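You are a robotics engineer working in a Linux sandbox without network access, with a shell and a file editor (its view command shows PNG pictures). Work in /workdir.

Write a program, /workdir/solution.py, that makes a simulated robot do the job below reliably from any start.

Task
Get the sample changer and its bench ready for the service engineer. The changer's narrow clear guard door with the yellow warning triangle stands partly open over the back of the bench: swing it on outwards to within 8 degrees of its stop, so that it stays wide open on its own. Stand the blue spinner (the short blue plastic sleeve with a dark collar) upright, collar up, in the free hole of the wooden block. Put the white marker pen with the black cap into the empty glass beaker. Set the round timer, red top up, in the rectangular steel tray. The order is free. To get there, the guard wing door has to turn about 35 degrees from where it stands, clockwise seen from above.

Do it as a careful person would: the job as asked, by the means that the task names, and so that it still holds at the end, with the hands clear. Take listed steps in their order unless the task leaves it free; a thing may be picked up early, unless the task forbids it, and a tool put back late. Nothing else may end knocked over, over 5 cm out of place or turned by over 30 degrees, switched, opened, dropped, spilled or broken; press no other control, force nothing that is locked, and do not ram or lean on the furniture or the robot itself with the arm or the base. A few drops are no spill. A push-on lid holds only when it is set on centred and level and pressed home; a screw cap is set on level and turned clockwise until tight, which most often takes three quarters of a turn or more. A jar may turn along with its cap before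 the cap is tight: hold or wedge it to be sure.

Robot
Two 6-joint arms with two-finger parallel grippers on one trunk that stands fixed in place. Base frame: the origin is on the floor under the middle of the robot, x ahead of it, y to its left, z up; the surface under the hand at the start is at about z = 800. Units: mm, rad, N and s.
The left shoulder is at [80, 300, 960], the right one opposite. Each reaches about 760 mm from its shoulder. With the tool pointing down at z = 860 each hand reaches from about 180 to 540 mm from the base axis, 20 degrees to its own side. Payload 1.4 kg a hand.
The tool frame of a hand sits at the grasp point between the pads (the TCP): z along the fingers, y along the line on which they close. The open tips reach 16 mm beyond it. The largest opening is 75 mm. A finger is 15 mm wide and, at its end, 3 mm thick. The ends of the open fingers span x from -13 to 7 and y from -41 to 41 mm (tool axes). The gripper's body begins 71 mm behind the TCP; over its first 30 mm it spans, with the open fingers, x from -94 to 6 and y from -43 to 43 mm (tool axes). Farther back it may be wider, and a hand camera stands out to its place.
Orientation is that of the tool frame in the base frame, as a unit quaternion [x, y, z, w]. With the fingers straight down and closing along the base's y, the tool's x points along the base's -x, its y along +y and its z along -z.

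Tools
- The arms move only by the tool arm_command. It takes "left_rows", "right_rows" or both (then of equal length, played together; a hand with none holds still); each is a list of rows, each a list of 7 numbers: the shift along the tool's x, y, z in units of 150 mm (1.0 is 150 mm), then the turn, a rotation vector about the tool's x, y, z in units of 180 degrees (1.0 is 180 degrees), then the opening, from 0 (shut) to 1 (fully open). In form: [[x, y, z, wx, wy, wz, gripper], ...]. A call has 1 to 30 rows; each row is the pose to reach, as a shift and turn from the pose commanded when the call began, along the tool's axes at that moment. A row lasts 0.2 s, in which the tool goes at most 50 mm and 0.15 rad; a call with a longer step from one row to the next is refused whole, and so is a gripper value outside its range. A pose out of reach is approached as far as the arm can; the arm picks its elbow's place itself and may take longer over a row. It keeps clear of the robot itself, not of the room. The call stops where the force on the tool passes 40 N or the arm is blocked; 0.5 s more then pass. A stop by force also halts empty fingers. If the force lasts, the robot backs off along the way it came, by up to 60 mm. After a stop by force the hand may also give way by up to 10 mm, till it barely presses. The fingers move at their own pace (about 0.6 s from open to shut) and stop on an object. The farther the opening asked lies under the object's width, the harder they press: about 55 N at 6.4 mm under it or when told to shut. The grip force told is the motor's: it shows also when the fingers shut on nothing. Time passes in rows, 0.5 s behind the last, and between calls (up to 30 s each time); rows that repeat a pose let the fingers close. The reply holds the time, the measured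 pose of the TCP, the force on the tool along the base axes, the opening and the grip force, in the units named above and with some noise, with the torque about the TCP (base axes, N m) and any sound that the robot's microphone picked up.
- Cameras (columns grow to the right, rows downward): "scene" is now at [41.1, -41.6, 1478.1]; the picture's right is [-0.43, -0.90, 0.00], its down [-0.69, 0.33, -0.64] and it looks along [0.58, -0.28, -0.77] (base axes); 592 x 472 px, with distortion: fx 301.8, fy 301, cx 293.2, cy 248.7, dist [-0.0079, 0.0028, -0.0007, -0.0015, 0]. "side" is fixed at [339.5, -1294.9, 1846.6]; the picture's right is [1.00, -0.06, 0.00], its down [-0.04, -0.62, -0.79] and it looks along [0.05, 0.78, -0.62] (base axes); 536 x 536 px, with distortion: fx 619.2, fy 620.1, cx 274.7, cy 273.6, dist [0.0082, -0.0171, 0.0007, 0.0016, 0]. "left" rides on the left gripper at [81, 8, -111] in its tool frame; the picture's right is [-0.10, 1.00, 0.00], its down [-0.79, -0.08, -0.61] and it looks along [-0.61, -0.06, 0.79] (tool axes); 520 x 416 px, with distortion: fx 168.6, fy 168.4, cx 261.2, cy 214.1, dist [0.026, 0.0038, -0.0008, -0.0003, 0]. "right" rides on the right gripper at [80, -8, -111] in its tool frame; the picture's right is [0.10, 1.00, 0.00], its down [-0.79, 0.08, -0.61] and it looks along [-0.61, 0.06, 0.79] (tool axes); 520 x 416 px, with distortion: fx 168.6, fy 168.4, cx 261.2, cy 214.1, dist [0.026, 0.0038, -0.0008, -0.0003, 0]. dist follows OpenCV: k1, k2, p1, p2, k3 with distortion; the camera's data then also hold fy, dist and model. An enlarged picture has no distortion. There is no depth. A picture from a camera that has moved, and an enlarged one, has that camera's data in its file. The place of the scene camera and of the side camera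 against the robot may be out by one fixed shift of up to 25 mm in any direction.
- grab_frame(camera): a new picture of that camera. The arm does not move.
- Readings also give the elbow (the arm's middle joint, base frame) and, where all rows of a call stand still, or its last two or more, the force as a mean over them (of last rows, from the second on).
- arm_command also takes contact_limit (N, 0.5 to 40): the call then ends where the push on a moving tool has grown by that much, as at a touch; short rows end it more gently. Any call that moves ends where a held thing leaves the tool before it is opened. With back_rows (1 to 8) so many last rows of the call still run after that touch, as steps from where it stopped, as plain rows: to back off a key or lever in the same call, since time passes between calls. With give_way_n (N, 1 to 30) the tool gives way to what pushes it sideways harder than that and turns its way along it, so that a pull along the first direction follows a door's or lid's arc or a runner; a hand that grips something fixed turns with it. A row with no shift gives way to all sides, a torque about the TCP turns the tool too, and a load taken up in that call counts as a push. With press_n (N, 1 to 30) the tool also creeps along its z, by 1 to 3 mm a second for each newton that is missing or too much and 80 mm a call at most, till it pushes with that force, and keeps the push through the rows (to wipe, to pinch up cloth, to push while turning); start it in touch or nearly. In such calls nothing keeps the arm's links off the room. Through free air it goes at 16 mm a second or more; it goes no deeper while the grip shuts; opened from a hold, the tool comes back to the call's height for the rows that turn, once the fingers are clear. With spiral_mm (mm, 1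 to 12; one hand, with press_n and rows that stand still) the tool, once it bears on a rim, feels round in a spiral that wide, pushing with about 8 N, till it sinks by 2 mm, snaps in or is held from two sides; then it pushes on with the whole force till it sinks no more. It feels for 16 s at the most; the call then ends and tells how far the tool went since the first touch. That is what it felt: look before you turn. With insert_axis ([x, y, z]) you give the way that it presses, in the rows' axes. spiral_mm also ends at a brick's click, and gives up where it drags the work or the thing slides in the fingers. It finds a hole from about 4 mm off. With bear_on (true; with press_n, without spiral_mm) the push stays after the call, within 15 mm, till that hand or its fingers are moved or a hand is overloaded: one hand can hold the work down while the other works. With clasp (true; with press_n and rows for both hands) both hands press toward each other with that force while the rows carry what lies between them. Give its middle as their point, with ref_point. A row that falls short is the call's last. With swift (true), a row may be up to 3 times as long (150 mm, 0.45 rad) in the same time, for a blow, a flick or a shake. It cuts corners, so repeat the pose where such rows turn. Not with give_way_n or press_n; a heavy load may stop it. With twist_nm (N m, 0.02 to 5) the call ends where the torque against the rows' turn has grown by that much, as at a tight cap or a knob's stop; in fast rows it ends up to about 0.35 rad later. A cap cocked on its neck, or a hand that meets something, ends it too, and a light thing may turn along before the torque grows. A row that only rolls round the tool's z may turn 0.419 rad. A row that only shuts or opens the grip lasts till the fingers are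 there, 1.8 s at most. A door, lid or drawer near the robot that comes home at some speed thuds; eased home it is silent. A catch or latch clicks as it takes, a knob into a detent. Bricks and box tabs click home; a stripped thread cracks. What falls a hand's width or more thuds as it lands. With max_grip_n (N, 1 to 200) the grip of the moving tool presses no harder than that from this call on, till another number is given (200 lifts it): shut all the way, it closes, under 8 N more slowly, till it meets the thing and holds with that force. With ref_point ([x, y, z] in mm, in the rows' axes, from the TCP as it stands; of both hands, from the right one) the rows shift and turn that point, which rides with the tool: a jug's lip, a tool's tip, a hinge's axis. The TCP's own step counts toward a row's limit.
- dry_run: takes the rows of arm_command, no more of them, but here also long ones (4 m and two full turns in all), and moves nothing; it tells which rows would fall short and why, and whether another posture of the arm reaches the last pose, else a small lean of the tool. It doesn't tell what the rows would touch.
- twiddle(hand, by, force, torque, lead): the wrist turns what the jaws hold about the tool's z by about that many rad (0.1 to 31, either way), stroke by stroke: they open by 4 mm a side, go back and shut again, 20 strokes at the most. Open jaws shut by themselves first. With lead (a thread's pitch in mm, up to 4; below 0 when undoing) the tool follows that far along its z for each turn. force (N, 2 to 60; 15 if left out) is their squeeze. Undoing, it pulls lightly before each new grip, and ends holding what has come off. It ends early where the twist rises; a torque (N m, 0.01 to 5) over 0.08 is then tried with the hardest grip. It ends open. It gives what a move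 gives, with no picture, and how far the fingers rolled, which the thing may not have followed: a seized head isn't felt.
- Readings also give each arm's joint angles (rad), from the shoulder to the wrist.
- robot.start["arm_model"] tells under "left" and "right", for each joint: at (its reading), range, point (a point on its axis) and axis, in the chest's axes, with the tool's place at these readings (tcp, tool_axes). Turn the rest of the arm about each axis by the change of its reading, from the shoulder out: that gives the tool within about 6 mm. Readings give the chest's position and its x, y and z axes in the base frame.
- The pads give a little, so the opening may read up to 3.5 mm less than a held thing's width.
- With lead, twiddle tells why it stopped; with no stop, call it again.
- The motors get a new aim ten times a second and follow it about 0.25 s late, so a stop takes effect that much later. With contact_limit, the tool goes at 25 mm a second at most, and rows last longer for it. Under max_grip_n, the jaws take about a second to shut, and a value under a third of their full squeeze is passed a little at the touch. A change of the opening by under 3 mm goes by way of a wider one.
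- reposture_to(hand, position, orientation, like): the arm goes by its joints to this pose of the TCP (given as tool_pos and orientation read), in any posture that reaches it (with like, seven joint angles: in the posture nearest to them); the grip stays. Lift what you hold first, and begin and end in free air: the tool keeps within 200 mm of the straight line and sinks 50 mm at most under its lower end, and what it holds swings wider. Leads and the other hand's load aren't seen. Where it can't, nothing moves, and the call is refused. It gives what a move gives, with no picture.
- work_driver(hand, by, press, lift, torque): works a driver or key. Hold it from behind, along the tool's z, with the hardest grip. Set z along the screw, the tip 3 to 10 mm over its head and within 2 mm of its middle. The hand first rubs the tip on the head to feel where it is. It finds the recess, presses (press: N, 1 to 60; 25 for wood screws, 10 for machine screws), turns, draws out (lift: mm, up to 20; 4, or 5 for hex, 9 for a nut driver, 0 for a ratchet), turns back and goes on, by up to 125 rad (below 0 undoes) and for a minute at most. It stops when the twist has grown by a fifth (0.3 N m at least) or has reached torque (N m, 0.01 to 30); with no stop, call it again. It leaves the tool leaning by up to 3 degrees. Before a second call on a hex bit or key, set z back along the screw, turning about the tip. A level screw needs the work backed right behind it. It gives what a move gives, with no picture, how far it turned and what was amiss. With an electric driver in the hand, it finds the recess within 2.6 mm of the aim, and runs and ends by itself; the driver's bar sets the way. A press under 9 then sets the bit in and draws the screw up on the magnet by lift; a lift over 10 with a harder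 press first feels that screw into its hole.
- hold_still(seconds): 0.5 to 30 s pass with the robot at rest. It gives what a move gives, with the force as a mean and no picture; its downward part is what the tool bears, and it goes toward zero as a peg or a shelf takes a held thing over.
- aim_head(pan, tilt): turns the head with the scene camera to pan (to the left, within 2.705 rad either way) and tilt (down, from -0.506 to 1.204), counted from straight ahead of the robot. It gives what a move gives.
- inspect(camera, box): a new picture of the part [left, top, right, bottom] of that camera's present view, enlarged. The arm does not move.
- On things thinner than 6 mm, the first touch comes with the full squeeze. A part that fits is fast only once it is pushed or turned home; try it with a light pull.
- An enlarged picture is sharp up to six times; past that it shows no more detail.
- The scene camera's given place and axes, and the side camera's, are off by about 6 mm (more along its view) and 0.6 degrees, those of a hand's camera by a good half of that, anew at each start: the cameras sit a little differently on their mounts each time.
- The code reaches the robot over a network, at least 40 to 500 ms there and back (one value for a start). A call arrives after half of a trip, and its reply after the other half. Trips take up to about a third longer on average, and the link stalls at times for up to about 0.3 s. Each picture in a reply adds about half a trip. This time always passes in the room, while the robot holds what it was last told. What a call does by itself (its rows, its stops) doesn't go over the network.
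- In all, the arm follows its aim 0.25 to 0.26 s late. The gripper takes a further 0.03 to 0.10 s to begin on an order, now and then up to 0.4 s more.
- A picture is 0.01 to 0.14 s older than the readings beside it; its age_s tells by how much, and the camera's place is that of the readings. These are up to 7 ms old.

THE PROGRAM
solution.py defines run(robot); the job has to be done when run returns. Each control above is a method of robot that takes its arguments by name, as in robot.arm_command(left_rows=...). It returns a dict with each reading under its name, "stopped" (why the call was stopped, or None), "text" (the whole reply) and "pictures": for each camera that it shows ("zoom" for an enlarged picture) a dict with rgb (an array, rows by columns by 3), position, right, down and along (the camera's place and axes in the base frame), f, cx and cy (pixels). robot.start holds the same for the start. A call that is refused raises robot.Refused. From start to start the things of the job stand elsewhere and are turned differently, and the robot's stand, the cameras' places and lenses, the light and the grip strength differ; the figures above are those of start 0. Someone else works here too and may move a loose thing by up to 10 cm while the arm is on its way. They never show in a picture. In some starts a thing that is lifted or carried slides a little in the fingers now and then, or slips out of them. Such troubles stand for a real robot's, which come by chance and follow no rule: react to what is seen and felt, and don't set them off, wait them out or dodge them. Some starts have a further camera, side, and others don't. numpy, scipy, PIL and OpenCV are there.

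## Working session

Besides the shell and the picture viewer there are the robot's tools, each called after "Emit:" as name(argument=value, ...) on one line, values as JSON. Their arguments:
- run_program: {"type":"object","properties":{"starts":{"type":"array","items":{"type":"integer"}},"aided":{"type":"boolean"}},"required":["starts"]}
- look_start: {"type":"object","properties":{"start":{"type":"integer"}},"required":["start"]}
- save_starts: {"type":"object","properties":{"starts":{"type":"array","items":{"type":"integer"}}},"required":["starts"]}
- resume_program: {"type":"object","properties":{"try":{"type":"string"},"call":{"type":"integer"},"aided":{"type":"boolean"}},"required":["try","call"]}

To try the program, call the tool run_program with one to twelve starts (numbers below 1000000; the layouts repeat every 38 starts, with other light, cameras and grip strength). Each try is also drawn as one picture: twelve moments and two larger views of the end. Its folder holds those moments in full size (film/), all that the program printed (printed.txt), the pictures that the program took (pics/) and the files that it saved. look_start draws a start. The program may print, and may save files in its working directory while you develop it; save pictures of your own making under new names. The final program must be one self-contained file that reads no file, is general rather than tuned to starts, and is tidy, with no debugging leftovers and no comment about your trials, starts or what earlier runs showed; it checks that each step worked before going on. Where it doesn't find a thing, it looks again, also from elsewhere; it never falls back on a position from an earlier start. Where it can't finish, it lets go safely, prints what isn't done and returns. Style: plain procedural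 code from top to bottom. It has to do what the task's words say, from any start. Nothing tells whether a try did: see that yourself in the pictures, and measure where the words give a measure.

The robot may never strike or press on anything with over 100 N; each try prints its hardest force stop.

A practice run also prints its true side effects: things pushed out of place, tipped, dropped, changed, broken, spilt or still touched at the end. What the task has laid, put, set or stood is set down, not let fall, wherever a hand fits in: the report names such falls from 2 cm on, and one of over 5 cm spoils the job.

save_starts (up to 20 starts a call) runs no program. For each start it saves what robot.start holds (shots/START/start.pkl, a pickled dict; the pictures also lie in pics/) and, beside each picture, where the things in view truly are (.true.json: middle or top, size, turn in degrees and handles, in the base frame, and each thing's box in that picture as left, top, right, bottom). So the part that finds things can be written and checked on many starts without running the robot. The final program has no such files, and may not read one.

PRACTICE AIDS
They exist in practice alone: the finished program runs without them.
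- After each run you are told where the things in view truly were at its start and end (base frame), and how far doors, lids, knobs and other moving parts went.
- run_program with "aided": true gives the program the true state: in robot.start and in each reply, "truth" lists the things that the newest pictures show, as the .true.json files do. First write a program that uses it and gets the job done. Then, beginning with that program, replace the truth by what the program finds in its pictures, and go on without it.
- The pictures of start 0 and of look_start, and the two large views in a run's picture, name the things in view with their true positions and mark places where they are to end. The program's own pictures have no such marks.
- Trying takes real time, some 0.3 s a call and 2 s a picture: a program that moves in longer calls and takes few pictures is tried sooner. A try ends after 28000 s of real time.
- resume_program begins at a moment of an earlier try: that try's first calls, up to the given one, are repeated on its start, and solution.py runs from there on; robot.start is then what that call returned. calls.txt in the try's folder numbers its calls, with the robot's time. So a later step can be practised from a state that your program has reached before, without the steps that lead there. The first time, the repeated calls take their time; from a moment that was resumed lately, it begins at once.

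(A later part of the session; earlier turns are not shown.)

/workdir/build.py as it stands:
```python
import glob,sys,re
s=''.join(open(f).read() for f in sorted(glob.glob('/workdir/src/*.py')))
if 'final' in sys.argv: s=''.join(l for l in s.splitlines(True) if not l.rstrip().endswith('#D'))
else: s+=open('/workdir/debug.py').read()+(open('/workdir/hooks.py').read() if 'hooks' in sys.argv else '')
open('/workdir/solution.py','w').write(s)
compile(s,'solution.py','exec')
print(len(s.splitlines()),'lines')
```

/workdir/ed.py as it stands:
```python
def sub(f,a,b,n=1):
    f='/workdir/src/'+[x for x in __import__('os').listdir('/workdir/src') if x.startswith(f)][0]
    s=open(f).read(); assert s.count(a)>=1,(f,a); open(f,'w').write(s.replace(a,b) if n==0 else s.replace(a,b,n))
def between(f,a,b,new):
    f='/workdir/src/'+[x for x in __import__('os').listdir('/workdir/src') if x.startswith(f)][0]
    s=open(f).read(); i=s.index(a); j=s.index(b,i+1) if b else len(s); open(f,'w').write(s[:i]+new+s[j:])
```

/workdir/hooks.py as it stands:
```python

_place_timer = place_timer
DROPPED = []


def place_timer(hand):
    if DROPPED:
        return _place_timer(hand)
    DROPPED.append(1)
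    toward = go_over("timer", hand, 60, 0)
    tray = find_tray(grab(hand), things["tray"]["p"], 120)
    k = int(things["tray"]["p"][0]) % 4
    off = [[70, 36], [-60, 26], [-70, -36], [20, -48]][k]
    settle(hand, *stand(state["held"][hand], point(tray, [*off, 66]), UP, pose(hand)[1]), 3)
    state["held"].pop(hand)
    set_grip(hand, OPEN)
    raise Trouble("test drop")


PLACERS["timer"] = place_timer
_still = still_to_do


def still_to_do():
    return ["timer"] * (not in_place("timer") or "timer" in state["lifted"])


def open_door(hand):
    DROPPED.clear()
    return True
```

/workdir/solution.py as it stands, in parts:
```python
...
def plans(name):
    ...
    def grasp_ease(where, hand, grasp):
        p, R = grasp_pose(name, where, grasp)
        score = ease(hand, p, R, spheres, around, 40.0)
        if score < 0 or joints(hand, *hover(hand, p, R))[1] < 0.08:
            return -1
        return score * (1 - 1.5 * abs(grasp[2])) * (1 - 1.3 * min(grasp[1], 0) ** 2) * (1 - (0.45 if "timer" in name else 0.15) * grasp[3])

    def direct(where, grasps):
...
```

```bash
cd /workdir && sed -n 950,1463p solution.py
```

```text
            thing["R"] = thing["R"] @ rot("Z", np.pi)
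    return thing


def find_row():
    """The block marks the back of the work space, and standing on the bench it shows the camera's true height."""
    for pan, tilt in (HEAD_AIM, (0.15, 0.85), (-0.45, 0.85)):
        rough = find_block(aim_head(pan, tilt), [520, 0], [250, 500])
        block = rough and look_near("block", middle_of("block", rough))
        if block:
            state["shift"]["scene"] = -block["drop"] * UP
            things["block"] = things["row"] = block
            return True
    return False


def search(names):
    """Look over the whole work space in enlarged tiles, then closely at what seems to be each thing."""
    tiles = [on_bench(things["row"]["p"] + [-180, y, 0]) for y in (190, -130, -450)]
    tiles = [(zoom("scene", centre, 300), centre) for centre in tiles]
    for name in names:
        rough = [FINDERS[name](pic, centre, [300 if name == "block" else 190, 220]) for pic, centre in tiles]
        for guess in sorted(filter(None, rough), key=lambda thing: -thing["score"]):
            thing = look_near(name, middle_of(name, guess), 40)
            if thing:
                things[name] = thing
                break


def survey(*names):
    """Find things with the head camera: where they last were, else anywhere, else with the head turned aside."""
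    for name in names:
        thing = name in things and look_near(name, middle_of(name, things.pop(name)))
        if thing:
            things[name] = thing
    for aside in (0.0, 0.35, -0.35):
        missing = [name for name in names if name not in things]
        if missing:
            if aside:
                aim_head(HEAD_AIM[0] + aside, HEAD_AIM[1] + 0.1)
            search(missing)
            if aside:
                aim_head(*HEAD_AIM)


def in_hand(name, hand, pic):
    """Measure how the held thing lies between the fingers. Tells whether that is about as it was thought to lie.

    That it slid or turned there needs clear proof.
    """
    held, view = state["held"][hand], reframed(pic, *pose(hand))
    grip_point, found = [0, 0, state["gripped at"]], []
    pinch = point(held, grip_point)
    turns = [(sign * turn, 0) for turn in np.arange(0.15, 1.3 if name in RODS else 0.4, 0.15) for sign in (-1, 1)]
    for turn, slid in [(0, 0), (0, 10), (0, 20), (0, 30), *turns]:
        R = rot("Y", turn)
        guess = {"p": pinch + R @ (held["p"] - pinch) - slid * held["R"][:, 2], "R": R @ held["R"]}
        thing = fit([view], SHAPES[name], guess, (8, 1.5, 8), (0.03, 0.05, 0.03))
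        near = norm(point(thing, grip_point) - pinch) < 16 + 1.5 * slid
        found.append(dict(thing, score=near * thing["score"] - 0.1 * bool(turn or slid)))
        if found[0]["score"] > 0.85:
            break
    thing = best_of(found, 0.36)
    state["held"][hand] = thing or held
    return bool(thing) and norm(point(thing, grip_point) - pinch) < SLIDE and thing["R"][:, 2] @ held["R"][:, 2] > 0.99


# ---------------------------------------------------------------- moving things


def draw_in(hand):
    """Leave the start pose: up first, as the fingers may stand in or beside something."""
    p, R = pose(hand)
    for out in (0, 25, 50, 75):
        via = p + out * heading(azimuth(p - shoulder(hand)))
        way = [line((p, R), (via, R))] * (out > 0) + [line((via, R), (via + 105 * UP, R))]
        if in_reach(hand, sum(way, [])):
            for part in way:
                follow(hand, part)
            break
    q = joints(hand, *pose(hand))[0]
    follow(hand, swing(hand, q, [q[0], *DRAWN_IN]))
    follow(hand, swing(hand, [q[0], *DRAWN_IN], parked(hand)))


def park(hand):
    if norm(joints(hand, *pose(hand))[0] - parked(hand)) > 0.3:
        travel(hand, *chain(hand, parked(hand)))


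def lower(hand, direction, most):
    """Feel the way along a direction until the held thing bears on something. Tells how far it went."""
    start, R = pose(hand)
    state["now"] = state["robot"].arm_command(**rows(hand, [(start, R)] * int(most / 3.2 + 4)), press_n=3,
                                              insert_axis=[float(v) for v in R.T @ direction])
    if not holding(hand):
        raise Trouble("it slipped from the fingers")
    return float((pose(hand)[0] - start) @ direction)


def find_from_above(name, hand):
    """Find a thing with the hand camera. Where not all of it shows, its shape is tried round its expected place."""
    thing, place = things[name], middle_of(name, things[name])
    pic = zoom(hand, place, 130)
    guesses = [dict(thing, p=thing["p"] + [x, y, z]) for x in (-16, 0, 16) for y in (-16, 0, 16) for z in (-12, 0, 12)]
    return (FINDERS[name](pic, place, 60 + MIDDLE[name])
            or best_of([fit([pic], SHAPES[name], guess, *looseness(pic)) for guess in guesses], 0.58))


def no_higher(thing, local, pic, height):
    """A thing moved along the line of sight till a point of it is low enough. The pen's clip makes it seem nearer."""
    place = point(thing, local)
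    sight = place - pic["position"]
    return dict(thing, p=thing["p"] + sight * min(height - place[2], 0) / sight[2])


def pick(name, hand, grasp):
    """Come over a thing, line up on it by the hand camera, grip it and lift it.

    If it is far from where it was seen, the head camera first tells whether it was moved or the cameras disagree.
    """
    set_grip(hand, OPEN)
    travel(hand, *hover(hand, *grasp_pose(name, things[name], grasp)))
    seen = find_from_above(name, hand)
    if not seen:
        raise Trouble("it is not where it was seen")
    grip_point = [0, 0, GRIPS[name][grasp[3]][0]]
    shift = (point(seen, grip_point) - point(things[name], grip_point)) * [1, 1, 0]
    if norm(shift) > (28 if hand in state["agreed"] else 16):
        park(hand)
        survey(name)
        shift = (point(seen, grip_point) - point(things.get(name, seen), grip_point)) * [1, 1, 0]
        agree(hand, shift * (norm(shift) < 50))
        return False
    agree(hand, shift)
    state["grip"][hand] = GRIP_OPENING[name]
    for height in (70, 62) if "timer" in name else (40, 32):
        p, R = grasp_pose(name, seen, grasp)
        settle(hand, p + height * UP, R, 2.5)
        pic = zoom(hand, middle_of(name, seen), 100 if name == "pen" else 60)
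        again = fit([pic], SHAPES[name], seen, 8, (0.03, 0.03, 0.1))
        if again["score"] < 0.28:
            raise Trouble("it is not where it was seen")
        seen = no_higher(again, grip_point, pic, BENCH + 16) if name == "pen" else again
    p, R = grasp_pose(name, seen, grasp)
    settle(hand, p, R, 2.5 if "timer" in name else 2.0, 10.0)
    held = relative(seen, *pose(hand))
    set_grip(hand, 0.0)
    if not WIDTHS[name][0] < state["now"][hand + "_opening"] < WIDTHS[name][1]:
        raise Trouble("the grip missed")
    pinch = point(held, grip_point)
    R = turn_between(held["R"][:, 2], unit(held["R"][:, 2] * [1, 0, 1]))
    state["held"][hand] = {"p": pinch * [1, 0, 1] + R @ (held["p"] - pinch), "R": R @ held["R"]}
    state.update({"in hand": name, "gripped at": grip_point[2], "taken from": pose(hand)})
    state["lifted"].add(name.split()[-1])
    things.pop(name)
    nudge(hand, 40 * UP)
    in_hand(name, hand, grab(hand))
    if norm(point(state["held"][hand], grip_point) - pinch) > SLIDE:
        set_down(name, hand)
        raise Trouble("it slid in the fingers")
    return True


def let_go(name, hand, away):
    """Open just enough and draw back by the given steps."""
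    things[name] = absolute(state["held"].pop(hand), *pose(hand))
    state["lifted"].discard(name.split()[-1])
    set_grip(hand, LOOSE_OPENING[name])
    for step in away:
        nudge(hand, step)


def sag(name, hand, R):
    """How far a rod that hangs askew has its grip from where that will be once it lies flat, its foot staying put."""
    axis = R @ state["held"][hand]["R"][:, 2]
    return state["gripped at"] * (axis - unit(axis * [1, 1, 0])) * (name in RODS and axis[2] > 0.25)


def set_down(name, hand):
    """Lower the held thing until it bears. A rod that then stands on its foot is eased flat with a light grip."""
    for _ in range(4):
        if lower(hand, -UP, 80) < 50:
            break
    p, R = pose(hand)
    if sag(name, hand, R).any():
        rod, length = absolute(state["held"][hand], p, R), state["gripped at"]
        axis, flat = rod["R"][:, 2], unit(unit(rod["R"][:, 2] * [1, 1, 0]) + 0.12 * UP)
        arc = [p + length * (unit(axis + share * (flat - axis)) - axis) for share in np.linspace(0, 1, 12)]
        follow(hand, [(at, R) for at in arc], max_grip_n=6, contact_limit=15)
        state["held"][hand] = relative(dict(rod, R=turn_between(axis, flat) @ rod["R"]), *pose(hand))
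    let_go(name, hand, [50 * UP])


def lay_down(name, hand, p, R):
    """Set the held thing down so that the tool ends at about this pose, leaning less if the wrist needs that."""
    above = [(p + sag(name, hand, axes) + 40 * UP, axes) for axes in (R @ rot("Y", -back) for back in (0.0, 0.2, 0.4))]
    above = max(above, key=lambda at: min(joints(hand, *at)[1], 0.05))
    travel(hand, *above)
    settle(hand, *above, 4)
    set_down(name, hand)


def go_over(name, hand, above, behind):
    """Carry the held thing to above its place, and behind it if there is room, for the hand camera to see both.

    Gives the azimuth of the camera's side.
    """
    blind = [toward for home, toward in state["blind"] if home == HOMES[name]]
    options = [(score * 0.5 ** sum(abs(wrap(toward - other)) < 0.3 for other in blind), toward)
               for score, toward in placings(name, hand, state["held"][hand])]
    for score, toward in sorted(options, reverse=True)[:6]:
        p, R = final_pose(name, state["held"][hand], toward)
        for back in (behind, behind / 2, 0):
            at = p + above * UP + back * heading(toward)
            room = clearance(placed(moving_spheres(hand), at, R), obstacles())
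            if score > 0 and room > 10 and joints(hand, at, R)[1] > 0.05 and in_reach(hand, [(at, R)]):
                travel(hand, at, R)
                return toward
    raise Trouble("there is no room at its place")


def confirm(home, seen, toward):
    """Whether the hand camera found a thing's place where it was expected. If it has been moved, note where to.

    A place that does not show is looked at once more from another side.
    """
    if not seen:
        state["blind"].append((home, toward))
        if sum(home == other for other, _ in state["blind"]) % 2 == 0:
            raise Trouble(f"the {home} is not where it was seen")
        return False
    moved = norm((middle_of(home, seen) - things[home]["p"])[:2]) > 28
    if moved:
        things[home] = {"p": on_bench(middle_of(home, seen)), "R": rot("Z", azimuth(seen["R"][:, 0]))}
    return not moved


def place_timer(hand):
    toward = go_over("timer", hand, 60, 0)
    pic = grab(hand)
    in_hand("timer", hand, pic)
    tray = find_tray(pic, things["tray"]["p"], 120)
    if not confirm("tray", tray, toward):
        return False
    settle(hand, *stand(state["held"][hand], tray["p"] + 45 * UP, UP, pose(hand)[1]), 3)
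    lower(hand, -UP, 80)
    in_hand("timer", hand, grab(hand))
    foot = absolute(state["held"][hand], *pose(hand))["p"]
    if foot[2] > BENCH + TRAY_HEIGHT - 4:
        nudge(hand, 30 * UP)
        return False
    let_go("timer", hand, [70 * UP])
    return True


def right_timer(hand):
    """Stand a timer that lay on its side in the tray. It is let go on the edge of its base, all but upright."""
    go_over("tipped timer", hand, 50, 0)
    lower(hand, -UP, 80)
    let_go("tipped timer", hand, [70 * unit(UP - pose(hand)[1][:, 2])])
    return True


def steer_down(hand, hole, aside):
    """Bring the sleeve's tip down to the hole, both seen in one picture. Gives the tip's height, or None if it is off.

    The tool sinks at every step, since the joints lose motion when they reverse.
    """
    for height in (30, 21, 14, 9, 5, 2, None):
        tip = absolute(state["held"][hand], *pose(hand))["p"]
        pic = zoom(hand, (hole["p"] + tip) / 2 + 25 * UP, 75)
        if not in_hand("spinner", hand, pic):
            return None
        rod = absolute(state["held"][hand], *pose(hand))
        seen = fit([pic], [("dark", lathe((HOLE_RADIUS, 0)))], hole, 5, 0, reach=5)
        if seen["score"] > 0.5:
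            hole = seen
        gap = relative(rod, hole["p"] + aside, hole["R"])["p"]
        if seen["score"] < 0.3:
            return None
        if gap[2] < 8 and norm(gap[:2]) < (0.9 if height else 2.0):
            return gap[2]
        if height:
            axis = hole["R"][:, 2] if height > 12 and norm(rod["R"][:, 2] - hole["R"][:, 2]) > 0.025 else rod["R"][:, 2]
            foot = point(hole, [0, 0, min(height, gap[2])]) + aside
            glide(hand, *stand(state["held"][hand], foot, axis, pose(hand)[1]), 4.0)
    return None


def place_spinner(hand):
    """The camera judges distance least well, so after a miss the aim shifts along its line of sight."""
    toward = go_over("spinner", hand, HOLE_DEPTH + 55, 45)
    wide = grab(hand)
    block = find_block_by_hole(wide, things["block"])
    if not in_hand("spinner", hand, wide) or not confirm("block", block, toward):
        return False
    hole, axis = {"p": point(block, HOLE_AT), "R": block["R"]}, block["R"][:, 2]
    settle(hand, *stand(state["held"][hand], point(hole, [0, 0, 42]), axis, pose(hand)[1]), 1.5)
    height = steer_down(hand, hole, -(0.7, 3.7, -2.3, 6.5)[state["misses"] % 4] * heading(toward))
    depth = -15.0 if height is None else lower(hand, -axis, HOLE_DEPTH + 25) - height
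    if 10 < depth < HOLE_DEPTH - 5:
        depth += lower(hand, -axis, HOLE_DEPTH)
    if depth < HOLE_DEPTH - 16:
        state["misses"] += height is not None
        nudge(hand, (depth + 40) * axis, 8.0)
        return False
    let_go("spinner", hand, [30 * unit(UP - pose(hand)[1][:, 2]), 30 * UP])
    return True


def place_pen(hand):
    """Line the pen's foot up over the rim, both seen by the hand camera, then stand it on the bottom."""
    toward = go_over("pen", hand, 125, 70)
    place = things["beaker"]["p"] + BEAKER_HEIGHT * UP
    pic = zoom(hand, place + 30 * UP, 120)
    if not in_hand("pen", hand, pic):
        return False
    beaker = find_beaker(pic, place, 60) or find_beaker(grab(hand), place, 150)
    if not confirm("beaker", beaker, toward):
        return False
    axis = rot("ZY", toward, -LEAN)[:, 2]
    rim = point(beaker, [0, 0, BEAKER_HEIGHT]) - 9 * heading(toward)
    p, R = stand(state["held"][hand], rim, axis, pose(hand)[1])
    settle(hand, p + 22 * axis, R, 2.5)
    glide(hand, p - 62 * axis, R, 8.0, contact_limit=20)
    lower(hand, -axis, 45)
    depth = (p - pose(hand)[0]) @ axis
    if depth < BEAKER_HEIGHT - 35:
        glide(hand, p + 25 * axis, R, 10.0)
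        return False
    let_go("pen", hand, [40 * unit(UP - R[:, 2])])
    return True


PLACERS = {"timer": place_timer, "tipped timer": right_timer, "spinner": place_spinner, "pen": place_pen}


def move(name, hand, grasp, spot):
    """Take a thing to its place, or to the spot from where that is easier."""
    things["spot"] = spot or things[name]
    suit(hand)
    if not pick(name, hand, grasp):
        return
    if spot:
        lay_down(name, hand, *grasp_pose(name, things["spot"], grasp))
    elif not any(PLACERS[name](hand) for _ in range(5)):
        raise Trouble("it did not go into its place")


def in_place(name):
    """Look with the head camera, the arms being out of the way, whether a thing is in its place."""
    home = HOMES[name]
    survey(home)
    if home not in things:
        return False
    if name == "timer":
        things.pop("tipped timer", None)
        survey(name)
        if name not in things:
            survey("tipped timer")
            return False
        timer = relative(things[name], things[home]["p"], things[home]["R"])
        return (np.abs(timer["p"][:2]) < TRAY_HALF - 30).all() and timer["R"][2, 2] > 0.97
    if name == "spinner":
        done = spinner_in_block(zoom("scene", point(things[home], HOLE_AT), 100), things[home])
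    else:
        done = pen_in_beaker(zoom("scene", middle_of(home, things[home]), 135), things[home])
    if done:
        things["filled " + home] = things[home]
        things.pop(name, None)
    else:
        things.pop("filled " + home, None)
        survey(name)
    return done


def back_off(name, hand):
    """After trouble, lay down what is still held, if possible where it was taken from, and rise clear."""
    for _ in range(3):
        if holding(hand) and not attempt(name, lay_down, name, hand, *state["taken from"]):
            attempt(name, glide, hand, pose(hand)[0] + 30 * UP, pose(hand)[1])
    if holding(hand):
        attempt(name, set_down, name, hand)
    if state["grip"][hand] == 0:
        state["held"].pop(hand, None)
        attempt(name, set_grip, hand, GRIP_OPENING[name])
    attempt(name, nudge, hand, 45 * UP)


def retire(hand):
    """Park an arm, if need be after rising out of a tight place."""
    for _ in range(3):
        if attempt(hand + " arm", park, hand):
            return
        attempt(hand + " arm", glide, hand, pose(hand)[0] + 50 * UP, pose(hand)[1])


def still_to_do():
    """The things that are not in place. One that slipped is among them until it has been set down by hand."""
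    return [name for name in ("timer", "spinner", "pen") if not in_place(name) or name in state["lifted"]]


def put_things_away():
    """Go on with whatever is easiest until all is in place. Gives the names of the things that are not.

    The pen comes last if it can, as it stands out of the beaker and into the hand's way.
    """
    idle = 0
    for _ in range(20):
        left = still_to_do()
        options = [(score - 0.2 * state["setbacks"].count((name, hand, grasp)) - 1.5 * (name == "pen"),
                    name, hand, grasp, spot)
                   for name in (*left, "tipped timer") if name in things and HOMES[name] in things
                   for score, hand, grasp, spot in plans(name)]
        idle = 0 if options else idle + 1
        if not left or idle == 3:
            return left
        if options:
            _, name, hand, grasp, spot = max(options, key=lambda option: option[0])
            if not attempt(name, move, name, hand, grasp, spot):
                state["setbacks"].append((name, hand, grasp))
                back_off(name, hand)
            retire(hand)
    return still_to_do()


# ---------------------------------------------------------------- the door

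DOOR_TURN = np.radians(35)


def door_pose(door, turned, toward, clear=0.0, back=0.0):
    """The tool level and rolled, the flat side of its shut fingers behind the door's free edge."""
    corner = door["p"] + rot("Z", -turned) @ door["R"] @ DOOR_CORNER
    left = heading(toward + np.pi / 2)
    return corner + (22 - back) * heading(toward) - (7 + clear) * left, np.c_[left, UP, heading(toward)]


def push_door(hand, door, rest):
    """Reach in behind the door and lead it round its hinge until it meets its stop, then draw back."""
    def margin(toward):
        return min(joints(hand, *door_pose(door, turned, toward, clear))[1]
                   for turned, clear in ((0, 35), (0, 0), (rest, 0)))

    toward = max(np.radians(np.arange(24, 0, -3)), key=lambda toward: min(margin(toward), 0.15))
    set_grip(hand, 1.0)
    travel(hand, *door_pose(door, 0, toward, 35, 90))
    settle(hand, *door_pose(door, 0, toward, 35, 90), 4)
    try:
        glide(hand, *door_pose(door, 0, toward, 35), 10.0)
        glide(hand, *door_pose(door, 0, toward), 6.0)
        near_stop = max(rest - 0.15, 0)
        follow(hand, [door_pose(door, turned, toward) for turned in np.arange(0, near_stop, 0.025)])
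        follow(hand, [door_pose(door, turned, toward) for turned in np.arange(near_stop, rest + 0.14, 0.015)],
               contact_limit=12)
    finally:
        p, R = pose(hand)
        glide(hand, p - 25 * R[:, 0], R, 8.0)
        nudge(hand, -100 * R[:, 2])


def look_for_door():
    place = things["row"]["p"] + [220, -50, 150]
    for pan, tilt in ((0, 0), (0.15, -0.25), (-0.15, -0.25)):
        if pan:
            aim_head(azimuth(place) + pan, HEAD_AIM[1] + tilt)
        door = find_door(zoom("scene", place, 280), place, 200)
        if door:
            return door
    return None


def open_door(hand):
    """Push and look, until the door has turned far enough. After a push that missed it, reach in farther."""
    suit(hand)
    first = door = look_for_door()
    turned = deeper = 0.0
    for _ in range(5 if door else 0):
        attempt("door", push_door, hand, dict(door, p=point(door, [-deeper, 0, 0])), DOOR_TURN - turned)
        retire(hand)
        door = door_about(zoom("scene", point(door, DOOR_SIGN), 240), np.zeros(3), first["p"], 3.0)
        before, turned = turned, wrap(azimuth(first["R"][:, 0]) - azimuth(door["R"][:, 0]))
        deeper += 10 * (abs(turned - before) < 0.03)
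        if turned > DOOR_TURN - np.radians(4.5):
            return True
    return False


# ---------------------------------------------------------------- the job

def run(robot):
    things.clear()
    state.clear()
    state.update({"robot": robot, "now": robot.start, "grip": dict.fromkeys(SIDE, OPEN), "view": {},
                  "shift": {"scene": np.zeros(3)}, "agreed": {}, "held": {}, "lifted": set(),
                  "misses": 0, "setbacks": [], "blind": []})
    for hand in SIDE:
        calibrate_hand_camera(hand)
    for hand in SIDE:
        if not attempt(hand + " arm", draw_in, hand):
            retire(hand)
    if not find_row():
        print("Not done: the bench's things were not found.")
        return
    survey("timer", "tray", "spinner", "pen", "beaker")
    left = put_things_away()
    door_open = open_door("right")
    if not left:
        aim_head(*HEAD_AIM)
        left = put_things_away()
    if not door_open:
        left.append("door")
    print("Not done: " + ", ".join(left) if left else "All done.")
```

```bash
cd /workdir && cat > e21.py <<'EOF'
from ed import *
sub('d','''        return score * (1 - 1.5 * abs(grasp[2])) * (1 - 1.3 * min(grasp[1], 0) ** 2) * (1 - (0.45 if "timer" in name else 0.15) * grasp[3])
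''','''        _, tilt, lean, grip = grasp
        worse_grip = (0.45 if "timer" in name else 0.15) * grip
        return score * (1 - 1.5 * abs(lean)) * (1 - 1.3 * min(tilt, 0) ** 2) * (1 - worse_grip)
''')
EOF
python3 e21.py && python3 build.py final && awk 'length>120' solution.py; grep -n "worse_grip" solution.py; cp solution.py final_v24.py; cp -r src src_v24
```

```text
1465 lines
804:        worse_grip = (0.45 if "timer" in name else 0.15) * grip
805:        return score * (1 - 1.5 * abs(lean)) * (1 - 1.3 * min(tilt, 0) ** 2) * (1 - worse_grip)
```

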